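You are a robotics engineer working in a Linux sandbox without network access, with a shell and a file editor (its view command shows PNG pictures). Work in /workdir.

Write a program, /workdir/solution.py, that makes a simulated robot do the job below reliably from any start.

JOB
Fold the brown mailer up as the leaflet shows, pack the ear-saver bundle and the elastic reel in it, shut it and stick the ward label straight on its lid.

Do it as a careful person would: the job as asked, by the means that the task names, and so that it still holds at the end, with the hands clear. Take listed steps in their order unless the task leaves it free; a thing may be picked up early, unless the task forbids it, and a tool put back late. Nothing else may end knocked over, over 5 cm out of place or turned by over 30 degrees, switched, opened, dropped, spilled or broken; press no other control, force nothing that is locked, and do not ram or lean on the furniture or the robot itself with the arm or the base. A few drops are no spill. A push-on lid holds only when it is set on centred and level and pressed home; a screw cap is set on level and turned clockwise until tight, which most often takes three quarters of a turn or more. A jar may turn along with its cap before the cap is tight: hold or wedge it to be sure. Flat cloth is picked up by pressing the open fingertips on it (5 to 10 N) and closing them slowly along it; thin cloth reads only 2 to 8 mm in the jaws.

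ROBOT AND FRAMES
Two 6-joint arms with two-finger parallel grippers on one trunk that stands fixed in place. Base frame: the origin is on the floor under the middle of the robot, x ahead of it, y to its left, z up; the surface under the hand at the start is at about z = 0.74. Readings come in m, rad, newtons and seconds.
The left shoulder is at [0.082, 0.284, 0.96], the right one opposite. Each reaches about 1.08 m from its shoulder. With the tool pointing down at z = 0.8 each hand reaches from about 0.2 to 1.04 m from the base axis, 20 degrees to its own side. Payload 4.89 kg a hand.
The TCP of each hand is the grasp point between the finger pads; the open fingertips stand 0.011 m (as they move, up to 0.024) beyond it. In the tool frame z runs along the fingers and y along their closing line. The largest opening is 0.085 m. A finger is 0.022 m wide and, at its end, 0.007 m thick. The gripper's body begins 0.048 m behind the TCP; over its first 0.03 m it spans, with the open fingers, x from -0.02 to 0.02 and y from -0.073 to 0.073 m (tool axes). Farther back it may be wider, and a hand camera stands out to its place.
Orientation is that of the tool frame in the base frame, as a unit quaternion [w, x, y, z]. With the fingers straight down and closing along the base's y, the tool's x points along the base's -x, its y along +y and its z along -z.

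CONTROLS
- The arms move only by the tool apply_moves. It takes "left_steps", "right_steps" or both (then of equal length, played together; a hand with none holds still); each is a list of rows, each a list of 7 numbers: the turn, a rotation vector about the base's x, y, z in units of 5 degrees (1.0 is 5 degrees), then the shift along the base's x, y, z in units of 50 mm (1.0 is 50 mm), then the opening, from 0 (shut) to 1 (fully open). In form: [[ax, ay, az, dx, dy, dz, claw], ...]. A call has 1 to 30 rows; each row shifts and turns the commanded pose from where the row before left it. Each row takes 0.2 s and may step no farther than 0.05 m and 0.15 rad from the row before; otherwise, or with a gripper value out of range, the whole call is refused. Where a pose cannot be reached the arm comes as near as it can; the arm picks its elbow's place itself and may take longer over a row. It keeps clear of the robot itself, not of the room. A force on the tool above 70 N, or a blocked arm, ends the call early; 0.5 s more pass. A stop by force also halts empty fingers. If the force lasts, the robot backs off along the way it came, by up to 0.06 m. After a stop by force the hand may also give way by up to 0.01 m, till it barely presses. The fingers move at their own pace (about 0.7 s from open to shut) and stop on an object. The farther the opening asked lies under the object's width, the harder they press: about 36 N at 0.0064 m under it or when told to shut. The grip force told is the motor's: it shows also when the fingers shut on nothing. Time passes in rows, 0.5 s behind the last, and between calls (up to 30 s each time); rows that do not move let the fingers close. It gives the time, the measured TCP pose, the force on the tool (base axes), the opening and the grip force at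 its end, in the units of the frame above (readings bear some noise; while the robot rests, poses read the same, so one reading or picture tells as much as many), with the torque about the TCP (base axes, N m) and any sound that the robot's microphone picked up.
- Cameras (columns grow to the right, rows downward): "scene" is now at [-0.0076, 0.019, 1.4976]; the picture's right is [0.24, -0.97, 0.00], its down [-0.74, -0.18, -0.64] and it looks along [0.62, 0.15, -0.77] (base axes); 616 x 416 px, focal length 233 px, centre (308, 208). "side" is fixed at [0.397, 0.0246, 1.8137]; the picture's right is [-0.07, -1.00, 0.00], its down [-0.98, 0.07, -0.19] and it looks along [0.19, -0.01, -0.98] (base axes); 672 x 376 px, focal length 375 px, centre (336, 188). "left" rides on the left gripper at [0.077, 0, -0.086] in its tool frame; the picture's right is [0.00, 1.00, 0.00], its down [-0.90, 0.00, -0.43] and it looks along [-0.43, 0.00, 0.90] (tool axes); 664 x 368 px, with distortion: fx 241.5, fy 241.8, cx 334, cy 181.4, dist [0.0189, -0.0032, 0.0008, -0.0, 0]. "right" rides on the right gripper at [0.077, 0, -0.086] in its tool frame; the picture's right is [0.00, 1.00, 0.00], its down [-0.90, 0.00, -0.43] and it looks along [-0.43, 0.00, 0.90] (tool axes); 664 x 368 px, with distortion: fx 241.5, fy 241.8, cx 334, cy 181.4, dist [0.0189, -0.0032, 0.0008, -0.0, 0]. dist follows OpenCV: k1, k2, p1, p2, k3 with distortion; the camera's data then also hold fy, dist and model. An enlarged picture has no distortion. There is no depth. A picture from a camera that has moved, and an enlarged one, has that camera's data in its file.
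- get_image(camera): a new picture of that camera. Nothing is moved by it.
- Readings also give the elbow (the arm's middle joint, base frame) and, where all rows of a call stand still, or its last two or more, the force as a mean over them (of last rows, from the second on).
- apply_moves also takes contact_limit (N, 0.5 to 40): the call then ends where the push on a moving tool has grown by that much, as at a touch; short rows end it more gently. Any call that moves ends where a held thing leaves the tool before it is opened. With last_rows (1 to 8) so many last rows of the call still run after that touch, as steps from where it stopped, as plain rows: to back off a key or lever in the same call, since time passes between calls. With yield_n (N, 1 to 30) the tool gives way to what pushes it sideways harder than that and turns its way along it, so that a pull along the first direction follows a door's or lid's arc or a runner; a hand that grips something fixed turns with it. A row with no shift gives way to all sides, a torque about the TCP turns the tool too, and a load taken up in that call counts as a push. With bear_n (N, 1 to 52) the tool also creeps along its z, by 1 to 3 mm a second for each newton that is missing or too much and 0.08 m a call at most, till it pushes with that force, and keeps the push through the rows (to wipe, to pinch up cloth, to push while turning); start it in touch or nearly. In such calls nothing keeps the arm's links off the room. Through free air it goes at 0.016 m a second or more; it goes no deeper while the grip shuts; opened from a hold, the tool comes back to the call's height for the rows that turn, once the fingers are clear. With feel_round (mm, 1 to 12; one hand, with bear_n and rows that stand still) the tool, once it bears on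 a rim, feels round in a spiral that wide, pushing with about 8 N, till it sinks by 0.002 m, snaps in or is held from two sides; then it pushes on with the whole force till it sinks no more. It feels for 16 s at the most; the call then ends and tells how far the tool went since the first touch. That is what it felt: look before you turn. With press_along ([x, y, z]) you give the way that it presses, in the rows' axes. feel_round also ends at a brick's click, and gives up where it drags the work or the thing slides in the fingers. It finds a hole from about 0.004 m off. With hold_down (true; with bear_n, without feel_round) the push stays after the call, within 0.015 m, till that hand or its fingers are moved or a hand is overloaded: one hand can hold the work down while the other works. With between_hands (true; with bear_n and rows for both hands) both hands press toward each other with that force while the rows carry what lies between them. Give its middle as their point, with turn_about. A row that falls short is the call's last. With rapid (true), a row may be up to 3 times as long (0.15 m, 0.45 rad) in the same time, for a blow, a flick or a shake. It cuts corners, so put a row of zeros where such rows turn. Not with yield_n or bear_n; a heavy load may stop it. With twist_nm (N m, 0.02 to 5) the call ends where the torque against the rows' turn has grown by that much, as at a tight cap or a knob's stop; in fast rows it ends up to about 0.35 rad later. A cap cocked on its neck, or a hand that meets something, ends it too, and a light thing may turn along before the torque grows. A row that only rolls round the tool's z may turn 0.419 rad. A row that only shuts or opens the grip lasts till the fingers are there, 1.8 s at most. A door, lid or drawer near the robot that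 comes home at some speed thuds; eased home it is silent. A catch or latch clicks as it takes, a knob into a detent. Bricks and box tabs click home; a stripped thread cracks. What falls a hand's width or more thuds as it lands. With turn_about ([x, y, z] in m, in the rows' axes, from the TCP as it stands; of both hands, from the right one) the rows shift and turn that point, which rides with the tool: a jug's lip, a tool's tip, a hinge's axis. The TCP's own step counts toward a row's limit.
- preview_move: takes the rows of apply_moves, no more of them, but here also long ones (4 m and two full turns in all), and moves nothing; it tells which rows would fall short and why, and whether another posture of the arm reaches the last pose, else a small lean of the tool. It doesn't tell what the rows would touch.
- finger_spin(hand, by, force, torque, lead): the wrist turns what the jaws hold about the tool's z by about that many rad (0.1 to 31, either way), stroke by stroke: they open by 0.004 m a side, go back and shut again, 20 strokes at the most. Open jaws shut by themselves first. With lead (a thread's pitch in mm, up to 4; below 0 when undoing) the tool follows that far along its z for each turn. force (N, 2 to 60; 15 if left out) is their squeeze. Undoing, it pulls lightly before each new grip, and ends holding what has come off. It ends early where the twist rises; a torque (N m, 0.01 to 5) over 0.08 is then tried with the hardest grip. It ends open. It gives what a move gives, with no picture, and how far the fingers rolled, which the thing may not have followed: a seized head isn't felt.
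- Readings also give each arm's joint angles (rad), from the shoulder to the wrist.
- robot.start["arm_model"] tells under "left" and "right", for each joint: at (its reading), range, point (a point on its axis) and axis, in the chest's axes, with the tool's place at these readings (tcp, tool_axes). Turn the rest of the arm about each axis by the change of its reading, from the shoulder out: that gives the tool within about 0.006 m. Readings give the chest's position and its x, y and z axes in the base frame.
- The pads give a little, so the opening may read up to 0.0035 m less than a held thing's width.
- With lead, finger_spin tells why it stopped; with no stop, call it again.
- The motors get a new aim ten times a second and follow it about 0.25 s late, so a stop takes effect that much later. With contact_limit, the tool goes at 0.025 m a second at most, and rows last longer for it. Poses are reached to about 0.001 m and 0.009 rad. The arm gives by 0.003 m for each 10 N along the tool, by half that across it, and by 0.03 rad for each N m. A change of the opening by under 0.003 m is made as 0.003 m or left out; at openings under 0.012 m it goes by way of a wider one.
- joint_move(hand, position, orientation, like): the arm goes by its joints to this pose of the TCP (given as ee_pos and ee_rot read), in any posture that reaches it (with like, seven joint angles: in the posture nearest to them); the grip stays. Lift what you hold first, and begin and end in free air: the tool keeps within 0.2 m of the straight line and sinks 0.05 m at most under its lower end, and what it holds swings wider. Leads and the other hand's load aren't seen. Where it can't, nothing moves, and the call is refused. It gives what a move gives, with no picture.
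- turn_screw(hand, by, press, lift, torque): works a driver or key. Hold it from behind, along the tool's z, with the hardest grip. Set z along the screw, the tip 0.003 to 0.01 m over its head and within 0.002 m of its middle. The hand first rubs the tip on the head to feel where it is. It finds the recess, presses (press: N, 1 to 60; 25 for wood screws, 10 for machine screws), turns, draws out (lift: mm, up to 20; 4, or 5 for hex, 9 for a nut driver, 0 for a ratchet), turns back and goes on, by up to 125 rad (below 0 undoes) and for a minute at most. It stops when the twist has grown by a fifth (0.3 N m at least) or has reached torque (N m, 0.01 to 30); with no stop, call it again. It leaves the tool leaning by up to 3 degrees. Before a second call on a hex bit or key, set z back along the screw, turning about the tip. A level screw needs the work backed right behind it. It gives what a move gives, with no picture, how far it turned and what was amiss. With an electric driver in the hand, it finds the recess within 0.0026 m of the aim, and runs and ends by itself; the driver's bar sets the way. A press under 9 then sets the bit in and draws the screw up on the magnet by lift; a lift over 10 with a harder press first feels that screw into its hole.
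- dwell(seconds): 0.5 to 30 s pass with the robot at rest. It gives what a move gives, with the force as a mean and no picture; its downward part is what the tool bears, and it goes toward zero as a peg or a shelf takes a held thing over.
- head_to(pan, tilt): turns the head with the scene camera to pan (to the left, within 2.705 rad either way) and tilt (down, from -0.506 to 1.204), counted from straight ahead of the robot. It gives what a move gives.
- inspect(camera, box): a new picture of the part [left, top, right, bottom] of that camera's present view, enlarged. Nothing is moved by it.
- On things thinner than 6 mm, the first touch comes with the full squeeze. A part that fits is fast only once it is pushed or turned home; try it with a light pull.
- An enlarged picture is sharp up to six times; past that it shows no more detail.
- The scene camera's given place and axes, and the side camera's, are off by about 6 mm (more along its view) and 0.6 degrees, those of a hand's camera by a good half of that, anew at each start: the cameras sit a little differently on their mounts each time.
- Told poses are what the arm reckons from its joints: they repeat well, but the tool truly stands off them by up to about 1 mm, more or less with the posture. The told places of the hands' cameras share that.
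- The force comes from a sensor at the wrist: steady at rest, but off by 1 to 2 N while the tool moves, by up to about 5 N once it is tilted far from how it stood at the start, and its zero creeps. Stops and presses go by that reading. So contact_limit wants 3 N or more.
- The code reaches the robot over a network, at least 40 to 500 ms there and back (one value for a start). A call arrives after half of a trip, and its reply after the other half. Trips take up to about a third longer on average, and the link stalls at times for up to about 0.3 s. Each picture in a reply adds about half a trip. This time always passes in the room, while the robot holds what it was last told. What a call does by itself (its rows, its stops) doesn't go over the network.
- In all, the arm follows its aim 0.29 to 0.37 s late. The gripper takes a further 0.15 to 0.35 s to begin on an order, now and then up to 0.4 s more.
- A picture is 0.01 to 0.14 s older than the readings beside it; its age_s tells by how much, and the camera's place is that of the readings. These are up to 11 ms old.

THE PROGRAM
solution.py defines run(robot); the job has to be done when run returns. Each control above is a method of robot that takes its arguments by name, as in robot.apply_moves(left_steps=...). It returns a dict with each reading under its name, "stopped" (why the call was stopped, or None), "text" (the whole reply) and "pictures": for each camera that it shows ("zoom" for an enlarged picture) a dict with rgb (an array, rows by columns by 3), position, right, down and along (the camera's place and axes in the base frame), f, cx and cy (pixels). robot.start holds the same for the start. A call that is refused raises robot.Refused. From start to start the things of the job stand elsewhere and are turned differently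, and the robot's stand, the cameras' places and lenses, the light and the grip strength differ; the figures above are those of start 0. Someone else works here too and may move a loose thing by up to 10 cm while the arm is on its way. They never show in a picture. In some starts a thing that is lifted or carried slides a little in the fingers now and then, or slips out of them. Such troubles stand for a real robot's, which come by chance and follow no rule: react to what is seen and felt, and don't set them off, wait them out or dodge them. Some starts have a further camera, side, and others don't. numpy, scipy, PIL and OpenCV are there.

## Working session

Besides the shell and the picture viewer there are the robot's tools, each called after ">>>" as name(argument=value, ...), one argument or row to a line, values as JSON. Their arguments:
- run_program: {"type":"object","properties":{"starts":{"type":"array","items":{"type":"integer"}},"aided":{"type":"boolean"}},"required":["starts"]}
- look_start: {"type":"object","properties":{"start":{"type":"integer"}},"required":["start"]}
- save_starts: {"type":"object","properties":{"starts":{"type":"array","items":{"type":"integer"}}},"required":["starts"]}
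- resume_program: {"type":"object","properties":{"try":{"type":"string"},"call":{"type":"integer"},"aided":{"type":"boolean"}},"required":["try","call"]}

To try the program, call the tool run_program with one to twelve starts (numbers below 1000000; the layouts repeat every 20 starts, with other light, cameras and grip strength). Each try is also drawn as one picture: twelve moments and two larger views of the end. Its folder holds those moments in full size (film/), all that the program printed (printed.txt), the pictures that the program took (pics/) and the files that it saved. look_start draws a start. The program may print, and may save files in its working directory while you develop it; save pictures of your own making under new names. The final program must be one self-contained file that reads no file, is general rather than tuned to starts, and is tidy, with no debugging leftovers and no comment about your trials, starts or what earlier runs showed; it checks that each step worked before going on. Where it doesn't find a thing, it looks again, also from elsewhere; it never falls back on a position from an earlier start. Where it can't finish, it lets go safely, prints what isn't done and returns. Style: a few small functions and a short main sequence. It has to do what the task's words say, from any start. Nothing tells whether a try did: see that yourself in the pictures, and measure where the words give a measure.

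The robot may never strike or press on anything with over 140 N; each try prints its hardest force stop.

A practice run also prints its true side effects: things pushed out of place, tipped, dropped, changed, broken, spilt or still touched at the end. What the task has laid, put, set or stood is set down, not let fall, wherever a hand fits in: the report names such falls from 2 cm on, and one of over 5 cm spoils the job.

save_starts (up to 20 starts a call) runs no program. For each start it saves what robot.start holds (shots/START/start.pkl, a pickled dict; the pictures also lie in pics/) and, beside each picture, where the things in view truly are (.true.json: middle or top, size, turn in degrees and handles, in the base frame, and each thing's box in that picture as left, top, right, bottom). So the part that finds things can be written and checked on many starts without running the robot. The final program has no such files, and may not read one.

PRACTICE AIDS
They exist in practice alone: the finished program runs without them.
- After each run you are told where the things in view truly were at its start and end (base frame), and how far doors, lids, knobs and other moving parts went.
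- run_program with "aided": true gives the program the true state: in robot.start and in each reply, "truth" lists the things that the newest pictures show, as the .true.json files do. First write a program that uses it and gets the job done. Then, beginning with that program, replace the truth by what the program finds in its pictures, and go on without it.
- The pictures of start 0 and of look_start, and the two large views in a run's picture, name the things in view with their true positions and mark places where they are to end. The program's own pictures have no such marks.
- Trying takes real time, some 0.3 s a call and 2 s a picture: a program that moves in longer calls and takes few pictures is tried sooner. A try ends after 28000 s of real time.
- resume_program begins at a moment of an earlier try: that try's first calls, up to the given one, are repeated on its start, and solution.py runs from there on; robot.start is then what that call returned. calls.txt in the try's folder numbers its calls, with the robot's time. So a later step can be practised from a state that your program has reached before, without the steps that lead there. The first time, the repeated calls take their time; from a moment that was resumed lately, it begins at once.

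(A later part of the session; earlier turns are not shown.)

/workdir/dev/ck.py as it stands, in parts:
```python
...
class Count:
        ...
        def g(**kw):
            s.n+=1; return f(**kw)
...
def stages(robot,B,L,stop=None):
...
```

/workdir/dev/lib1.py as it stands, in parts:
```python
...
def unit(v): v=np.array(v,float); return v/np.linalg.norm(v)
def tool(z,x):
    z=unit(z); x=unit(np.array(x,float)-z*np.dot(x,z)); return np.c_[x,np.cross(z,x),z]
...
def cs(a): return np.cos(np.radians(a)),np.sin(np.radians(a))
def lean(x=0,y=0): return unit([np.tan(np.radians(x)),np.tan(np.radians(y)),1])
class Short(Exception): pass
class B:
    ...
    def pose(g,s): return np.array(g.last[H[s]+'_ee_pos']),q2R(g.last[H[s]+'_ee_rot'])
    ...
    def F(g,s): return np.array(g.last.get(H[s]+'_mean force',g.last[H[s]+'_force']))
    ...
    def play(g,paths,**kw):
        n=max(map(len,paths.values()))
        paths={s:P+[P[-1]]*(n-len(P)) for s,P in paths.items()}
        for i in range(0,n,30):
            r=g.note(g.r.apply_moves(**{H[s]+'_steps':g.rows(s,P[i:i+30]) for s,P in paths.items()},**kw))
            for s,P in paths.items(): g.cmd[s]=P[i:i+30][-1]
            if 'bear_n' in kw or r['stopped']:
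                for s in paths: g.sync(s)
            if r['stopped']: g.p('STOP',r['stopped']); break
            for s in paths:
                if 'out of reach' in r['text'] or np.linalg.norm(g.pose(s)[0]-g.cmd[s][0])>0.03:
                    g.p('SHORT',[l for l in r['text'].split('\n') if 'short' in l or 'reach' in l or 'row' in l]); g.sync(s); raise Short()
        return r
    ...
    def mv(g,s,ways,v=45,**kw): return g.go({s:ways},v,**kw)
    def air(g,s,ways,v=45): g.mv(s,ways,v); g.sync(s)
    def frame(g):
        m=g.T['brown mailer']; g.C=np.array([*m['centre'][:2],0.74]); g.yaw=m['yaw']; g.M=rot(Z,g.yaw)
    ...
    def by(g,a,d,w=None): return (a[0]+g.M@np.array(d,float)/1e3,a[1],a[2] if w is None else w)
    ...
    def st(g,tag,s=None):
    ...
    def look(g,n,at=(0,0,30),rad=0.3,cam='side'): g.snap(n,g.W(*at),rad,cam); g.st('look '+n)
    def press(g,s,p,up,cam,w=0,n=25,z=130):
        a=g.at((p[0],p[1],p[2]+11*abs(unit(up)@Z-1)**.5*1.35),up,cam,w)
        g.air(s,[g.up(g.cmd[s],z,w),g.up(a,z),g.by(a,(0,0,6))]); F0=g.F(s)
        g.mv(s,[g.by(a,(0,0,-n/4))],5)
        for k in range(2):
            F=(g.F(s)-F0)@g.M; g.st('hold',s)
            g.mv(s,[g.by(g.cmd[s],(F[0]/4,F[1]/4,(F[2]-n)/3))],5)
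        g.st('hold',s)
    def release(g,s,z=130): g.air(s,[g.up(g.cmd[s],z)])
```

```bash
cd /workdir/dev
cat > f2.py <<'EOF'
def vec(g,v): return list(map(float,g.M@unit(v)))
def crack(g,s,hinge,d,R0,n_edge,cam,force,top,rows):
    """hinge point, outward direction d, radius of the edge, outward normal of the edge"""
    d=np.array(d,float); h=np.array(hinge,float); ne=unit(n_edge)
    def arc(a,dz=0,back=0):
        c,k=cs(a); return g.at(h+d*R0*c+Z*(R0*k+dz)+ne*(6.5+back),Z,cam)
    a0=arc(0,dz=7,back=6)
    g.air(s,[g.up(g.cmd[s],110,0),g.up(a0,110),a0])
    g.mv(s,[arc(0,dz=-1.5,back=6),arc(0,dz=-1.5,back=2),arc(0,dz=-1.5,back=-force/4)],4); g.st('push',s)
    b=g.cmd[s]; off=b[0]-arc(0)[0]; A=top*(np.arange(1,rows+1)/rows)**1.4
    g.play({s:[b]*3+[(arc(a)[0]+off,*b[1:]) for a in A]},bear_n=force,press_along=vec(g,-ne-Z*0.3)); g.st(top,s)
    g.air(s,[g.by(g.cmd[s],d*12+Z*12),g.by(g.cmd[s],d*R0*(1-cs(top)[0])+d*22+Z*12)],20); g.st('let go',s)
def front(g,s=-1):
    g.frame(); g.press(-s,(s*26,24,3),lean(-s*38),(-s,0,0),n=40); g.look('a',(0,-90,0),0.1)
    crack(g,s,(s*25,-56.5,0),(0,-1,0),62.8,(0,-1,0),(s,0,0),20,50,12)
    P=lambda y,z,L=0:g.at((s*70,y,z),lean(s*10,-L),(s,0,0))
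    g.air(s,[P(-138,45,25),P(-132,6,25)])
    g.mv(s,[P(-122,6,25),P(-113,13,25),P(-103,24,22),P(-90,32,15),P(-75,38,8),P(-62,41)],10); g.st(92,s)
    g.mv(s,[P(-45,41),P(-30,33),P(-22,22),P(-20,13)],12); g.st(168,s)
    g.air(s,[P(-24,35),P(-40,70),P(-60,110)],25); g.st('off',s)
def back(g,s=-1):
    ne=np.array([s*0.33,0.944,0]); g.look('b',(0,150,0),0.12)
    crack(g,s,(s*110,56.5,0),(0,1,0),159,ne,np.cross(ne,Z)*s,9,62,16)
    g.air(s,[g.at((s*200,190,150),lean(s*30),(0,-1,0))])
    g.release(-s); g.frame(); g.press(-s,(-s*203,0,3),lean(-s*20),(-s,0,0),70,30)
    def P(a,r=125,x=122,dz=0):
        c,k=cs(a); return g.at((s*x,56.5+r*c+11*k,r*k-9*c+dz),lean(s*50),(0,-1,0))
    g.air(s,[P(0,x=190,dz=60),P(0,x=165,dz=18),P(0,dz=18)]); g.st('under',s)
    g.mv(s,[P(a) for a in(12,22,34,46,58,70)],25); g.st(70,s)
    g.mv(s,[P(82,x=115),P(95,x=100),P(108,110,80),P(120,95,75),P(132,75,75),P(143,55,75)],25); g.st(143,s)
    g.mv(s,[P(152,50,75),P(160,50,75)],8); g.st(160,s)
    g.air(s,[P(143,55,75),P(125,80,80),P(105,100,90),P(85,100,110),P(70,100,130),P(70,100,200)],30); g.st('off',s)
    g.look('c')
def hold_base(g,s): g.press(s,(s*45,-5,3),lean(s*22,-12),(s*.5,-1,0),0,30,z=120)
def ear(g,s,f,amax=155):
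    def at(a,rho=34,gap=0):
        c,n=cs(a); d=np.array([s*c,-f*n,0]); N=np.array([s*n,f*c,0])
        up=unit((s*0.75,-f*0.2*max(0,a-60)/95,0.66)); R=tool(-up,(0,-1,0))
        sup=11*abs(R[:,0]@N)+7*abs(R[:,1]@N)
        return g.at(np.array([s*100,f*56.5,13])+rho*d+(1.5+sup+gap)*N,up,(0,-1,0))
    p0=at(0,gap=16)
    g.air(s,[g.by(g.cmd[s],(s*20,0,0)),g.by(p0,(s*60,0,60)),p0]); g.st('at ear',s)
    g.mv(s,[at(a) for a in(0,10,20,32,45,60,75,90)],12); g.st(90,s)
    g.mv(s,[at(a) for a in np.linspace(105,amax,5)],12); g.st(amax,s)
    p=at(90,gap=12); g.air(s,[at(130),at(105),p,g.by(p,(s*70,0,60))],25); g.st('off',s)
def ears(g,s):
    g.release(-s); g.frame(); hold_base(g,-s); g.look('d%d'%s,(s*100,0,30),0.12)
    ear(g,s,1); ear(g,s,-1); g.look('e%d'%s,(s*100,0,30),0.12)
def run(robot):
    stages(robot,B,[('front',front),('back',back),('earsL',lambda g:ears(g,-1))])
EOF
python - <<'EOF'
s=open('lib1.py').read()
s=s.replace("F=(g.F(s)-F0)@g.M; g.st('hold',s)","F=(g.F(s)-F0)@g.M").replace("-n/4))],5)","-n/3))],6)").replace("for k in range(2):\n            F=","for k in range(1):\n            F=").replace("F[0]/4,F[1]/4,(F[2]-n)/3","F[0]/3,F[1]/3,(F[2]-n)/2.6")
open('lib1.py','w').write(s)
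EOF
./mk lib1.py ck.py f2.py
```

```text
(no output)
```

>>> run_program(
  starts=[14,5],
  aided=true,
)

```text
start 14: the program ran to its end; ended at 92 s after 40 calls; force stops 1, the hardest at 70 N; side effects: sp mailer is still touched; picture: runs/014_start14/film.png
truly, at the start (base frame, m): brown mailer middle [0.561, -0.001, 0.741], turned -65.0 degrees; ear-saver bundle middle [0.587, 0.301, 0.749], turned 50.0 degrees; brown mailer inside top [0.564, 0.001, 0.743], turned -65.0 degrees; elastic reel middle [0.515, 0.365, 0.749], turned -49.0 degrees; ward label middle [0.782, -0.295, 0.815], turned -75.0 degrees; small stock carton middle [0.7, 0.544, 0.785], turned -45.0 degrees; brown mailer right front ear middle [0.534, -0.15, 0.741], turned to -0.0 degrees (shut 90.0, open 0.0); brown mailer right outer wall middle [0.617, -0.123, 0.741], turned to -0.0 degrees (shut 90.0, open 0.0); brown mailer right wall top middle [0.632, -0.155, 0.741], turned to 0.0 degrees (shut 90.0, open 0.0); brown mailer right inner wall middle [0.646, -0.186, 0.741], turned to 0.0 degrees (shut 90.0, open 0.0); brown mailer left lid wing middle [0.671, 0.177, 0.741], turned to 0.0 degrees (shut 90.0, open 0.0); brown mailer front wall middle [0.481, -0.037, 0.741], turned to 0.0 degrees (shut 90.0, open 0.0); leaflet middle [0.918, 0.241, 0.873], turned -44.0 degrees; brown mailer right back ear middle [0.692, -0.078, 0.741], turned to 0.0 degrees (shut 90.0, open 0.0); brown mailer left back ear middle [0.587, 0.149, 0.741], turned to 0.0 degrees (shut 90.0, open 0.0); brown mailer left inner wall middle [0.475, 0.185, 0.741], turned to 0.0 degrees (shut 90.0, open 0.0)
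truly, at the end (base frame, m): brown mailer middle [0.559, -0.007, 0.741], turned -65.0 degrees; ear-saver bundle middle [0.596, 0.287, 0.749], turned 49.0 degrees; brown mailer inside top [0.562, -0.006, 0.743], turned -65.0 degrees; elastic reel middle [0.515, 0.365, 0.749], turned -49.0 degrees; ward label middle [0.782, -0.295, 0.815], turned -75.0 degrees; brown mailer right outer wall middle [0.615, -0.13, 0.741], turned to 0.0 degrees (shut 90.0, open 0.0); brown mailer front wall middle [0.479, -0.044, 0.742], turned to 0.1 degrees (shut 90.0, open 0.0); brown mailer right front ear middle [0.533, -0.157, 0.742], turned to 0.0 degrees (shut 90.0, open 0.0); brown mailer back wall middle [0.639, 0.03, 0.742], turned to 0.0 degrees (shut 90.0, open 0.0); brown mailer right wall top middle [0.63, -0.162, 0.742], turned to -0.1 degrees (shut 90.0, open 0.0); brown mailer left inner wall middle [0.473, 0.178, 0.742], turned to -0.1 degrees (shut 90.0, open 0.0); brown mailer right back ear middle [0.69, -0.084, 0.742], turned to 0.2 degrees (shut 90.0, open 0.0); brown mailer left front ear middle [0.427, 0.069, 0.742], turned to 0.0 degrees (shut 90.0, open 0.0); brown mailer left wall top middle [0.487, 0.147, 0.742], turned to -0.1 degrees (shut 90.0, open 0.0); brown mailer left outer wall middle [0.502, 0.115, 0.742], turned to 0.1 degrees (shut 90.0, open 0.0); brown mailer right inner wall middle [0.645, -0.193, 0.742], turned to 0.1 degrees (shut 90.0, open 0.0)
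truly, parts that move: brown mailer right front ear turns from 90 (shut) to 0 (open) degrees: -0 at the start, -0 to -0 on the way, 0 at the end; brown mailer right outer wall turns from 90 (shut) to 0 (open) degrees: -0 at the start, -0.1 to 0.5 on the way, 0 at the end; brown mailer right wall top turns from 90 (shut) to 0 (open) degrees: 0 at the start, -0.1 to 0 on the way, -0.1 at the end; brown mailer right inner wall turns from 90 (shut) to 0 (open) degrees: 0 at the start, 0 to 0.2 on the way, 0.1 at the end; brown mailer left lid wing turns from 90 (shut) to 0 (open) degrees: 0 at the start, 0 to 1.3 on the way, 1.3 at the end; brown mailer front wall turns from 90 (shut) to 0 (open) degrees: 0 at the start, 0 to 0.1 on the way, 0.1 at the end; brown mailer right back ear turns from 90 (shut) to 0 (open) degrees: 0 at the start, 0 to 0.2 on the way, 0.2 at the end; brown mailer left back ear turns from 90 (shut) to 0 (open) degrees: 0 at the start, 0 to 0.2 on the way, 0.2 at the end

start 5: the program ran to its end; ended at 105 s after 45 calls; force stops 1, the hardest at 70 N; side effects: sp mailer is still touched; picture: runs/014_start5/film.png
truly, at the start (base frame, m): brown mailer middle [0.598, -0.018, 0.741], turned -62.0 degrees; ear-saver bundle middle [0.405, 0.177, 0.749], turned -76.0 degrees; brown mailer inside top [0.602, -0.016, 0.743], turned -62.0 degrees; elastic reel middle [0.499, 0.27, 0.749], turned 144.0 degrees; ward label middle [0.895, -0.205, 0.815], turned -66.0 degrees; brown mailer right front ear middle [0.581, -0.169, 0.741], turned to -0.0 degrees (shut 90.0, open 0.0); brown mailer right outer wall middle [0.662, -0.137, 0.741], turned to -0.0 degrees (shut 90.0, open 0.0); brown mailer right wall top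 middle [0.678, -0.168, 0.741], turned to 0.0 degrees (shut 90.0, open 0.0); brown mailer right inner wall middle [0.694, -0.198, 0.741], turned to 0.0 degrees (shut 90.0, open 0.0); brown mailer front wall middle [0.521, -0.06, 0.741], turned to 0.0 degrees (shut 90.0, open 0.0); brown mailer right back ear middle [0.734, -0.088, 0.741], turned to 0.0 degrees (shut 90.0, open 0.0); brown mailer back wall middle [0.676, 0.023, 0.741], turned to -0.0 degrees (shut 90.0, open 0.0); brown mailer right lid wing middle [0.807, -0.038, 0.741], turned to 0.0 degrees (shut 90.0, open 0.0); brown mailer left inner wall middle [0.502, 0.162, 0.741], turned to 0.0 degrees (shut 90.0, open 0.0); small stock carton middle [0.7, 0.544, 0.785], turned -45.0 degrees; brown mailer left front ear middle [0.463, 0.051, 0.741], turned to -0.0 degrees (shut 90.0, open 0.0)
truly, at the end (base frame, m): brown mailer middle [0.596, -0.025, 0.741], turned -62.0 degrees; ear-saver bundle middle [0.405, 0.177, 0.749], turned -76.0 degrees; brown mailer inside top [0.6, -0.023, 0.743], turned -62.0 degrees; elastic reel middle [0.499, 0.27, 0.749], turned 144.0 degrees; ward label middle [0.895, -0.205, 0.815], turned -66.0 degrees; brown mailer right outer wall middle [0.66, -0.144, 0.742], turned to 0.0 degrees (shut 90.0, open 0.0); brown mailer left inner wall middle [0.5, 0.155, 0.742], turned to -0.0 degrees (shut 90.0, open 0.0); brown mailer left wall top middle [0.516, 0.125, 0.742], turned to -0.0 degrees (shut 90.0, open 0.0); brown mailer front wall middle [0.519, -0.066, 0.742], turned to 0.0 degrees (shut 90.0, open 0.0); brown mailer right front ear middle [0.579, -0.176, 0.742], turned to 0.2 degrees (shut 90.0, open 0.0); brown mailer left outer wall middle [0.533, 0.094, 0.742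], turned to 0.0 degrees (shut 90.0, open 0.0); brown mailer back wall middle [0.674, 0.017, 0.742], turned to 0.0 degrees (shut 90.0, open 0.0); brown mailer right wall top middle [0.676, -0.174, 0.742], turned to -0.1 degrees (shut 90.0, open 0.0); brown mailer right back ear middle [0.732, -0.094, 0.742], turned to 0.0 degrees (shut 90.0, open 0.0); brown mailer left front ear middle [0.461, 0.045, 0.742], turned to 0.3 degrees (shut 90.0, open 0.0); brown mailer right inner wall middle [0.693, -0.205, 0.742], turned to 0.1 degrees (shut 90.0, open 0.0)
truly, parts that move: brown mailer right front ear turns from 90 (shut) to 0 (open) degrees: -0 at the start, -0 to 0.2 on the way, 0.2 at the end; brown mailer right outer wall turns from 90 (shut) to 0 (open) degrees: -0 at the start, -0 to 0.3 on the way, 0 at the end; brown mailer right wall top turns from 90 (shut) to 0 (open) degrees: 0 at the start, -0.1 to 0 on the way, -0.1 at the end; brown mailer right inner wall turns from 90 (shut) to 0 (open) degrees: 0 at the start, 0 to 0.2 on the way, 0.1 at the end; brown mailer front wall turns from 90 (shut) to 0 (open) degrees: 0 at the start, 0 to 0.1 on the way, 0 at the end; brown mailer right back ear turns from 90 (shut) to 0 (open) degrees: 0 at the start, 0 to 0 on the way, 0 at the end; brown mailer back wall turns from 90 (shut) to 0 (open) degrees: -0 at the start, -0 to 0.1 on the way, 0 at the end; brown mailer right lid wing turns from 90 (shut) to 0 (open) degrees: 0 at the start, 0 to 0 on the way, 0 at the end
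```

```bash
/workdir/dev/lg
```

```text
## 014_start14
hold tip[-25.6 24.7 7.8] e[1.0 2.5 15.1] F[-1.0 -4.8 39.2] w0 O[-0.0 0.1 -0.6]  box(-1 0 1 0 0)
look a   box(-1 0 1 0 0)
push tip[-24.8 -124.0 -0.1] e[0.2 -3.0 1.4] F[0.5 -10.7 2.1] w0 O[-1.1 -3.7 38.7]  box(-1 0 1 0 0)
STOP stopped in row 11 (right hand): the force on the tool passed its limit at 70 N (the readings are from after the stop); the commanded pose is now the measured one
50 tip[-26.1 -115.5 17.3] e[0.0 0.0 0.0] F[-0.8 0.8 0.4] w0 O[2.0 1.0 3.8]  box(-0 4 1 -1 0)
let go tip[-25.8 -160.3 29.1] e[0.0 0.0 0.0] F[-0.3 0.7 -0.7] w0 O[1.1 1.5 3.2]  box(-0 4 1 -1 0)
92 tip[-70.2 -61.4 40.8] e[-0.2 0.6 -0.2] F[-0.6 0.2 -0.7] w0 O[0.3 -0.1 4.2]  box(-0 4 1 -1 0)
168 tip[-69.5 -19.8 13.0] e[0.5 0.2 0.0] F[-0.6 -0.2 1.0] w0 O[0.4 -0.1 3.8]  box(-0 4 1 -1 0)
off tip[-70.0 -60.0 110.1] e[0.0 0.0 0.0] F[-0.5 0.5 -0.8] w0 O[0.8 0.4 3.2]  box(-0 4 1 -1 0)
== front call 13 t=31.3 wall=72
look b   box(-0 4 1 -1 0)
push tip[-111.8 221.3 -0.0] e[-0.3 1.6 1.5] F[-3.0 4.0 4.0] w0 O[2.1 -1.1 4.3]  box(2 0 1 0 0)
62 tip[-98.3 97.8 126.4] e[0.0 0.0 0.0] F[0.2 0.4 0.3] w0 O[1.4 -0.5 4.1] llw=1 box(5 -6 1 0 0)
let go tip[-98.2 204.6 139.0] e[0.0 0.0 0.0] F[0.0 -0.9 0.8] w0 O[1.9 -1.0 4.8] llw=1 box(5 -6 1 0 0)
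hold tip[203.2 0.7 4.6] e[-0.2 1.2 10.8] F[-2.8 -2.4 27.9] w73 O[-1.1 0.4 -0.5] llw=1 box(0 0 2 0 0)
under tip[-122.6 182.3 8.3] e[0.0 0.0 0.0] F[-1.1 0.9 0.5] w0 O[-2.5 -2.7 28.0] llw=1 box(0 0 2 0 0)
70 tip[-120.4 109.5 114.8] e[1.6 -0.1 0.4] F[-0.9 1.2 0.6] w0 O[-2.3 -2.8 28.1] llw=1 box(1 -0 2 0 0)
143 tip[-73.8 18.7 41.3] e[1.2 -0.5 1.0] F[-0.9 0.5 0.9] w0 O[-2.6 -3.1 28.4]  box(1 -0 2 0 0)
160 tip[-73.4 13.0 25.9] e[1.6 -0.3 0.3] F[-0.8 1.1 1.6] w0 O[-2.4 -2.7 28.3]  box(1 -0 2 0 0)
off tip[-198.8 100.7 91.7] e[0.0 0.0 0.0] F[-0.1 1.5 1.1] w0 O[-1.5 -3.3 27.9] llw=1 box(1 0 2 0 0)
look c  llw=1 box(1 0 2 0 0)
== back call 30 t=71.4 wall=141
STOP stopped in row 3 (right hand): the held thing left the tool; the commanded pose is now the measured one
hold tip[45.4 -4.5 4.9] e[0.4 1.1 11.9] F[-0.4 -4.2 28.5] w0 O[-1.3 0.8 0.6] llw=1 box(-0 1 1 0 0)
look d-1  llw=1 box(-0 1 1 0 0)
at ear tip[-133.6 85.0 13.1] e[0.0 0.0 0.0] F[-1.6 0.9 1.0] w0 O[-0.5 -4.4 28.7] llw=1 box(-0 1 1 0 0)
90 tip[-106.6 21.7 12.4] e[0.1 -0.9 -0.5] F[-1.1 1.1 1.1] w0 O[-1.2 -3.7 28.8]  box(-0 1 1 0 0)
155 tip[-74.4 30.1 12.3] e[-0.0 -0.6 -0.8] F[-0.5 0.5 1.6] w0 O[-0.7 -3.9 28.7]  box(-0 1 1 0 0)
off tip[-189.4 21.6 72.0] e[0.0 0.0 0.0] F[-1.1 1.0 -0.1] w0 O[-0.5 -3.5 28.5]  box(-0 1 1 0 0)
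SHORT ["left hand out of reach, approached as far as the arm can: row 4 (row 4: the arm would meet the robot's body; short by 0.004 m and 0.0 rad)"]
'reach' in l or 'row' in l]); g.sync(s); raise Short() ^^^^^^^^^^^^^ <run_path>.Short
## 014_start5
hold tip[-25.1 25.0 9.0] e[1.0 3.2 16.7] F[-2.5 -1.6 39.2] w0 O[-0.3 -0.2 -0.1]  box(0 1 1 0 0)
look a   box(0 1 1 0 0)
push tip[-24.8 -124.1 -0.6] e[0.2 -3.2 0.9] F[1.0 -9.9 2.7] w0 O[-2.8 -1.0 39.3]  box(0 1 1 0 0)
STOP stopped in row 7 (right hand): the force on the tool passed its limit at 70 N (the readings are from after the stop); the commanded pose is now the measured one
50 tip[-24.7 -120.7 -0.7] e[0.0 0.0 0.0] F[-0.7 1.0 2.0] w0 O[1.9 0.4 4.3]  box(1 5 1 -1 0)
let go tip[-24.7 -166.4 11.4] e[0.0 0.0 0.0] F[-0.0 0.1 -0.1] w0 O[0.8 1.1 3.5]  box(1 5 1 -1 0)
92 tip[-69.9 -61.8 41.4] e[0.1 0.2 0.4] F[-0.2 -0.4 -0.1] w0 O[0.4 1.6 3.6]  box(1 5 1 -1 0)
168 tip[-69.7 -19.7 13.4] e[0.4 0.2 0.4] F[-0.1 -0.4 0.5] w0 O[0.2 1.2 3.7]  box(1 5 1 -1 0)
off tip[-69.6 -59.8 110.4] e[0.0 0.0 0.0] F[-0.1 0.2 -0.6] w0 O[0.6 1.6 3.9]  box(1 5 1 -1 0)
== front call 13 t=32.8 wall=83
look b   box(1 5 1 -1 0)
push tip[-112.3 221.8 -0.9] e[-0.7 2.0 0.6] F[-2.8 4.9 1.7] w0 O[1.1 -0.9 4.4]  box(3 1 1 0 0)
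62 tip[-98.5 98.6 126.4] e[0.0 0.0 0.0] F[0.1 0.5 0.1] w0 O[0.7 0.2 4.0] llw=1 box(5 -5 1 0 0)
let go tip[-98.6 205.4 139.1] e[0.0 0.0 0.0] F[-0.3 -0.3 0.3] w0 O[0.7 -0.6 4.7] llw=1 box(5 -5 1 0 0)
hold tip[203.8 0.6 5.7] e[1.5 1.6 12.0] F[-2.4 -1.3 28.5] w72 O[-0.8 0.1 0.0] llw=1 box(0 0 2 0 0)
under tip[-123.6 182.1 8.7] e[0.0 0.0 0.0] F[-1.1 -0.1 -0.7] w0 O[-2.1 -1.5 28.1] llw=1 box(0 0 2 0 0)
70 tip[-121.0 109.7 114.2] e[1.0 0.2 -0.2] F[-1.1 -0.1 -0.5] w0 O[-1.8 -1.3 28.3] llw=1 box(0 0 2 0 0)
143 tip[-74.3 19.0 40.3] e[0.7 -0.1 -0.0] F[-1.1 -0.3 -0.4] w0 O[-2.0 -1.1 28.7]  box(0 1 2 0 0)
160 tip[-74.1 13.5 25.8] e[1.0 0.3 0.3] F[-1.2 -0.3 -0.5] w0 O[-1.3 -1.2 28.2]  box(0 1 2 0 0)
off tip[-199.1 100.4 91.2] e[0.0 0.0 0.0] F[-0.7 -0.5 -0.8] w0 O[-1.1 -1.9 27.5] llw=1 box(0 1 2 0 0)
look c  llw=1 box(0 1 2 0 0)
== back call 30 t=75.2 wall=158
STOP stopped in row 3 (right hand): the held thing left the tool; the commanded pose is now the measured one
hold tip[45.4 -5.1 6.1] e[0.9 1.6 11.8] F[-0.6 -0.1 28.1] w0 O[-1.3 -0.5 -0.6] llw=1 box(0 0 1 0 0)
look d-1  llw=1 box(0 0 1 0 0)
at ear tip[-133.5 84.1 12.9] e[0.0 0.0 0.0] F[-1.3 -0.1 -0.7] w0 O[-2.0 0.4 28.2] llw=1 box(0 0 1 0 0)
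90 tip[-106.5 23.8 12.5] e[0.1 1.3 -0.5] F[-1.1 -0.4 -0.4] w0 O[-1.2 0.2 28.0]  box(0 0 1 0 0)
155 tip[-74.8 31.5 13.4] e[-0.4 0.7 0.3] F[-1.4 -0.1 -0.6] w0 O[-1.2 0.4 27.3]  box(0 0 1 0 0)
off tip[-188.8 23.2 72.9] e[0.0 0.0 0.0] F[-0.8 -0.4 -0.9] w0 O[-0.8 0.3 28.0]  box(0 0 1 0 0)
at ear tip[-134.2 -85.8 13.1] e[0.0 0.0 0.0] F[-1.3 -0.2 0.0] w0 O[-2.2 0.5 28.3]  box(0 0 1 0 0)
90 tip[-106.3 -21.8 13.4] e[0.3 0.6 0.4] F[-1.6 -0.5 -0.6] w0 O[-1.0 0.3 27.6]  box(0 0 1 0 0)
155 tip[-74.0 -30.1 13.0] e[0.4 0.7 -0.1] F[-1.6 -0.6 -0.9] w0 O[-0.2 -0.7 28.6]  box(0 0 1 0 0)
off tip[-188.9 -22.1 72.3] e[0.0 0.0 0.0] F[-0.9 -0.4 -1.0] w0 O[-0.3 -0.2 27.8]  box(0 0 1 0 0)
look e-1   box(0 0 1 0 0)
== earsL call 45 t=104.5 wall=233
```

```bash
cd /workdir/dev
python - <<'EOF'
s=open('f2.py').read()
s=s.replace("def front(g,s=-1)","def front(g,s=1)").replace("def back(g,s=-1)","def back(g,s=1)")
s=s.replace("g.press(-s,(s*26,24,3),lean(-s*38),(-s,0,0),n=40)","g.press(-s,(-s*5,30,3),Z,(0,1,0),n=36)")
s=s.replace("(s,0,0),20,50,12)","(s,0,0),19,50,12)")
s=s.replace("g.at((s*70,y,z),lean(s*10,-L),(s,0,0))","g.at((s*80,y,z),lean(s*18,-L),(s,0,0))")
s=s.replace("P(-132,6,25)])","P(-132,9,25)])").replace("P(-122,6,25),P(-113,13,25)","P(-122,9,25),P(-113,14,25)").replace("P(-20,13)","P(-20,16)")
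s=s.replace("g.up(g.cmd[s],110,0),g.up(a0,110),a0","g.up(g.cmd[s],90,0),g.up(a0,70),a0")
s=s.replace("ne=np.array([s*0.33,0.944,0]); g.look('b',(0,150,0),0.12)","ne=np.array([s*0.33,0.944,0]); g.release(-s,20); g.press(-s,(-s*5,10,3),lean(-s*10,-12),(-s,0,0),n=25,z=30); g.look('b',(0,150,0),0.12)\n    g.air(s,[g.at((s*170,-40,110),Z,(s,0,0)),g.at((s*170,150,70),Z,(s,0,0))])")
s=s.replace("g.at((s*200,190,150),lean(s*30),(0,-1,0))","g.at((s*200,190,120),lean(s*30),(0,-1,0))")
s=s.replace("lambda g:ears(g,-1)","lambda g:ears(g,1)").replace("earsL","earsR")
open('f2.py','w').write(s)
s=open('lib1.py').read()
s=s.replace("if r['stopped']: g.p('STOP',r['stopped']); break","if r['stopped']:\n                g.p('STOP',r['stopped'][:90])\n                if 'passed its limit' in r['stopped']: raise Short()\n                break")
s=s.replace("def release(g,s,z=130): g.air(s,[g.up(g.cmd[s],z)])","def release(g,s,z=130):\n        for k in range(2): g.air(s,[g.up(g.cmd[s],z)]) if k==0 or g.pose(s)[0][2]<0.735+z/1e3 else 0")
open('lib1.py','w').write(s)
EOF
./mk lib1.py ck.py f2.py
```

```text
(no output)
```

>>> run_program(
  starts=[14,5],
  aided=true,
)

```text
start 14: the program ran to its end; ended at 20 s after 7 calls; force stops 1, the hardest at 70 N; side effects: sp mailer is still touched; picture: runs/015_start14/film.png
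truly, at the start (base frame, m): brown mailer middle [0.561, -0.001, 0.741], turned -65.0 degrees; ear-saver bundle middle [0.587, 0.301, 0.749], turned 50.0 degrees; brown mailer inside top [0.564, 0.001, 0.743], turned -65.0 degrees; elastic reel middle [0.515, 0.365, 0.749], turned -49.0 degrees; ward label middle [0.782, -0.295, 0.815], turned -75.0 degrees; small stock carton middle [0.7, 0.544, 0.785], turned -45.0 degrees; brown mailer right front ear middle [0.534, -0.15, 0.741], turned to -0.0 degrees (shut 90.0, open 0.0); brown mailer right outer wall middle [0.617, -0.123, 0.741], turned to -0.0 degrees (shut 90.0, open 0.0); brown mailer right wall top middle [0.632, -0.155, 0.741], turned to 0.0 degrees (shut 90.0, open 0.0); brown mailer right inner wall middle [0.646, -0.186, 0.741], turned to 0.0 degrees (shut 90.0, open 0.0); brown mailer left lid wing middle [0.671, 0.177, 0.741], turned to 0.0 degrees (shut 90.0, open 0.0); brown mailer front wall middle [0.481, -0.037, 0.741], turned to 0.0 degrees (shut 90.0, open 0.0); leaflet middle [0.918, 0.241, 0.873], turned -44.0 degrees; brown mailer right back ear middle [0.692, -0.078, 0.741], turned to 0.0 degrees (shut 90.0, open 0.0); brown mailer left back ear middle [0.587, 0.149, 0.741], turned to 0.0 degrees (shut 90.0, open 0.0); brown mailer left inner wall middle [0.475, 0.185, 0.741], turned to 0.0 degrees (shut 90.0, open 0.0)
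truly, at the end (base frame, m): brown mailer middle [0.565, 0.002, 0.741], turned -65.0 degrees; ear-saver bundle middle [0.587, 0.301, 0.749], turned 50.0 degrees; brown mailer inside top [0.569, 0.003, 0.743], turned -65.0 degrees; elastic reel middle [0.515, 0.365, 0.749], turned -49.0 degrees; ward label middle [0.782, -0.295, 0.815], turned -75.0 degrees; brown mailer front wall middle [0.486, -0.036, 0.742], turned to 0.7 degrees (shut 90.0, open 0.0); brown mailer back wall middle [0.645, 0.039, 0.742], turned to 0.0 degrees (shut 90.0, open 0.0); brown mailer right front ear middle [0.541, -0.148, 0.742], turned to 0.0 degrees (shut 90.0, open 0.0); brown mailer left outer wall middle [0.508, 0.124, 0.742], turned to 0.3 degrees (shut 90.0, open 0.0); brown mailer left back ear middle [0.59, 0.152, 0.742], turned to 0.0 degrees (shut 90.0, open 0.0); brown mailer right outer wall middle [0.623, -0.12, 0.742], turned to 0.1 degrees (shut 90.0, open 0.0); brown mailer right back ear middle [0.697, -0.074, 0.742], turned to 0.1 degrees (shut 90.0, open 0.0); brown mailer lid middle [0.723, 0.076, 0.742], turned to -0.1 degrees (shut 90.0, open 0.0); brown mailer left front ear middle [0.434, 0.078, 0.742], turned to 0.0 degrees (shut 90.0, open 0.0); brown mailer left wall top middle [0.493, 0.155, 0.742], turned to -0.0 degrees (shut 90.0, open 0.0); brown mailer left lid wing middle [0.674, 0.181, 0.742], turned to 0.0 degrees (shut 90.0, open 0.0)
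truly, parts that move: brown mailer right front ear turns from 90 (shut) to 0 (open) degrees: -0 at the start, -0 to -0 on the way, 0 at the end; brown mailer right outer wall turns from 90 (shut) to 0 (open) degrees: -0 at the start, -0 to 0.1 on the way, 0.1 at the end; brown mailer right wall top turns from 90 (shut) to 0 (open) degrees: 0 at the start, 0 to 0 on the way, 0 at the end; brown mailer right inner wall turns from 90 (shut) to 0 (open) degrees: 0 at the start, 0 to 0 on the way, 0 at the end; brown mailer left lid wing turns from 90 (shut) to 0 (open) degrees: 0 at the start, 0 to 0 on the way, 0 at the end; brown mailer front wall turns from 90 (shut) to 0 (open) degrees: 0 at the start, 0 to 0.7 on the way, 0.7 at the end; brown mailer right back ear turns from 90 (shut) to 0 (open) degrees: 0 at the start, 0 to 0.1 on the way, 0.1 at the end; brown mailer left back ear turns from 90 (shut) to 0 (open) degrees: 0 at the start, 0 to 0 on the way, 0 at the end

start 5: the program ran to its end; ended at 22 s after 7 calls; force stops 1, the hardest at 70 N; side effects: sp mailer is still touched; picture: runs/015_start5/film.png
truly, at the start (base frame, m): brown mailer middle [0.598, -0.018, 0.741], turned -62.0 degrees; ear-saver bundle middle [0.405, 0.177, 0.749], turned -76.0 degrees; brown mailer inside top [0.602, -0.016, 0.743], turned -62.0 degrees; elastic reel middle [0.499, 0.27, 0.749], turned 144.0 degrees; ward label middle [0.895, -0.205, 0.815], turned -66.0 degrees; brown mailer right front ear middle [0.581, -0.169, 0.741], turned to -0.0 degrees (shut 90.0, open 0.0); brown mailer right outer wall middle [0.662, -0.137, 0.741], turned to -0.0 degrees (shut 90.0, open 0.0); brown mailer right wall top middle [0.678, -0.168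, 0.741], turned to 0.0 degrees (shut 90.0, open 0.0); brown mailer right inner wall middle [0.694, -0.198, 0.741], turned to 0.0 degrees (shut 90.0, open 0.0); brown mailer front wall middle [0.521, -0.06, 0.741], turned to 0.0 degrees (shut 90.0, open 0.0); brown mailer right back ear middle [0.734, -0.088, 0.741], turned to 0.0 degrees (shut 90.0, open 0.0); brown mailer back wall middle [0.676, 0.023, 0.741], turned to -0.0 degrees (shut 90.0, open 0.0); brown mailer right lid wing middle [0.807, -0.038, 0.741], turned to 0.0 degrees (shut 90.0, open 0.0); brown mailer left inner wall middle [0.502, 0.162, 0.741], turned to 0.0 degrees (shut 90.0, open 0.0); small stock carton middle [0.7, 0.544, 0.785], turned -45.0 degrees; brown mailer left front ear middle [0.463, 0.051, 0.741], turned to -0.0 degrees (shut 90.0, open 0.0)
truly, at the end (base frame, m): brown mailer middle [0.604, -0.016, 0.741], turned -61.0 degrees; ear-saver bundle middle [0.405, 0.177, 0.749], turned -76.0 degrees; brown mailer inside top [0.608, -0.014, 0.743], turned -61.0 degrees; elastic reel middle [0.499, 0.27, 0.749], turned 144.0 degrees; ward label middle [0.895, -0.205, 0.815], turned -66.0 degrees; brown mailer front wall middle [0.527, -0.058, 0.742], turned to 0.0 degrees (shut 90.0, open 0.0); brown mailer back wall middle [0.681, 0.026, 0.742], turned to 0.1 degrees (shut 90.0, open 0.0); brown mailer right front ear middle [0.588, -0.167, 0.741], turned to 0.0 degrees (shut 90.0, open 0.0); brown mailer left outer wall middle [0.539, 0.102, 0.742], turned to 0.2 degrees (shut 90.0, open 0.0); brown mailer left back ear middle [0.62, 0.135, 0.742], turned to 0.0 degrees (shut 90.0, open 0.0); brown mailer right outer wall middle [0.669, -0.135, 0.742], turned to 0.1 degrees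 (shut 90.0, open 0.0); brown mailer right back ear middle [0.74, -0.084, 0.742], turned to 0.2 degrees (shut 90.0, open 0.0); brown mailer lid middle [0.757, 0.067, 0.742], turned to -0.1 degrees (shut 90.0, open 0.0); brown mailer left front ear middle [0.468, 0.052, 0.742], turned to 0.0 degrees (shut 90.0, open 0.0); brown mailer left wall top middle [0.523, 0.133, 0.742], turned to 0.0 degrees (shut 90.0, open 0.0); brown mailer right wall top middle [0.685, -0.165, 0.742], turned to -0.0 degrees (shut 90.0, open 0.0)
truly, parts that move: brown mailer right front ear turns from 90 (shut) to 0 (open) degrees: -0 at the start, -0 to -0 on the way, 0 at the end; brown mailer right outer wall turns from 90 (shut) to 0 (open) degrees: -0 at the start, -0 to 0.1 on the way, 0.1 at the end; brown mailer right wall top turns from 90 (shut) to 0 (open) degrees: 0 at the start, 0 to 0 on the way, -0 at the end; brown mailer right inner wall turns from 90 (shut) to 0 (open) degrees: 0 at the start, 0 to 0 on the way, 0 at the end; brown mailer front wall turns from 90 (shut) to 0 (open) degrees: 0 at the start, 0 to 0 on the way, 0 at the end; brown mailer right back ear turns from 90 (shut) to 0 (open) degrees: 0 at the start, 0 to 0.2 on the way, 0.2 at the end; brown mailer back wall turns from 90 (shut) to 0 (open) degrees: -0 at the start, -0 to 0.1 on the way, 0.1 at the end; brown mailer right lid wing turns from 90 (shut) to 0 (open) degrees: 0 at the start, 0 to 0 on the way, 0 at the end
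```

```bash
/workdir/dev/lg
```

```text
## 015_start14
hold tip[-4.7 30.2 2.4] e[2.1 1.0 15.7] F[-2.2 -2.3 32.7] w0 O[0.6 0.3 0.3]  box(0 0 1 0 0)
look a   box(0 0 1 0 0)
push tip[25.3 -125.2 -1.1] e[0.2 -3.9 0.4] F[0.9 -12.5 4.5] w0 O[-1.9 -1.8 31.7]  box(0 0 1 0 0)
STOP stopped in row 8 (left hand): the force on the tool passed its limit at 70 N (the readings
in play if 'passed its limit' in r['stopped']: raise Short() ^^^^^^^^^^^^^ <run_path>.Short
## 015_start5
hold tip[-4.5 30.5 1.6] e[1.5 1.9 16.4] F[-3.5 -1.4 33.6] w0 O[-0.2 0.0 0.0]  box(0 0 1 0 0)
look a   box(0 0 1 0 0)
push tip[25.2 -124.4 -0.0] e[0.4 -3.1 1.5] F[-0.4 -10.1 5.2] w0 O[-3.2 -0.9 33.0]  box(0 0 1 0 0)
STOP stopped in row 11 (left hand): the force on the tool passed its limit at 70 N (the reading
in play if 'passed its limit' in r['stopped']: raise Short() ^^^^^^^^^^^^^ <run_path>.Short
```

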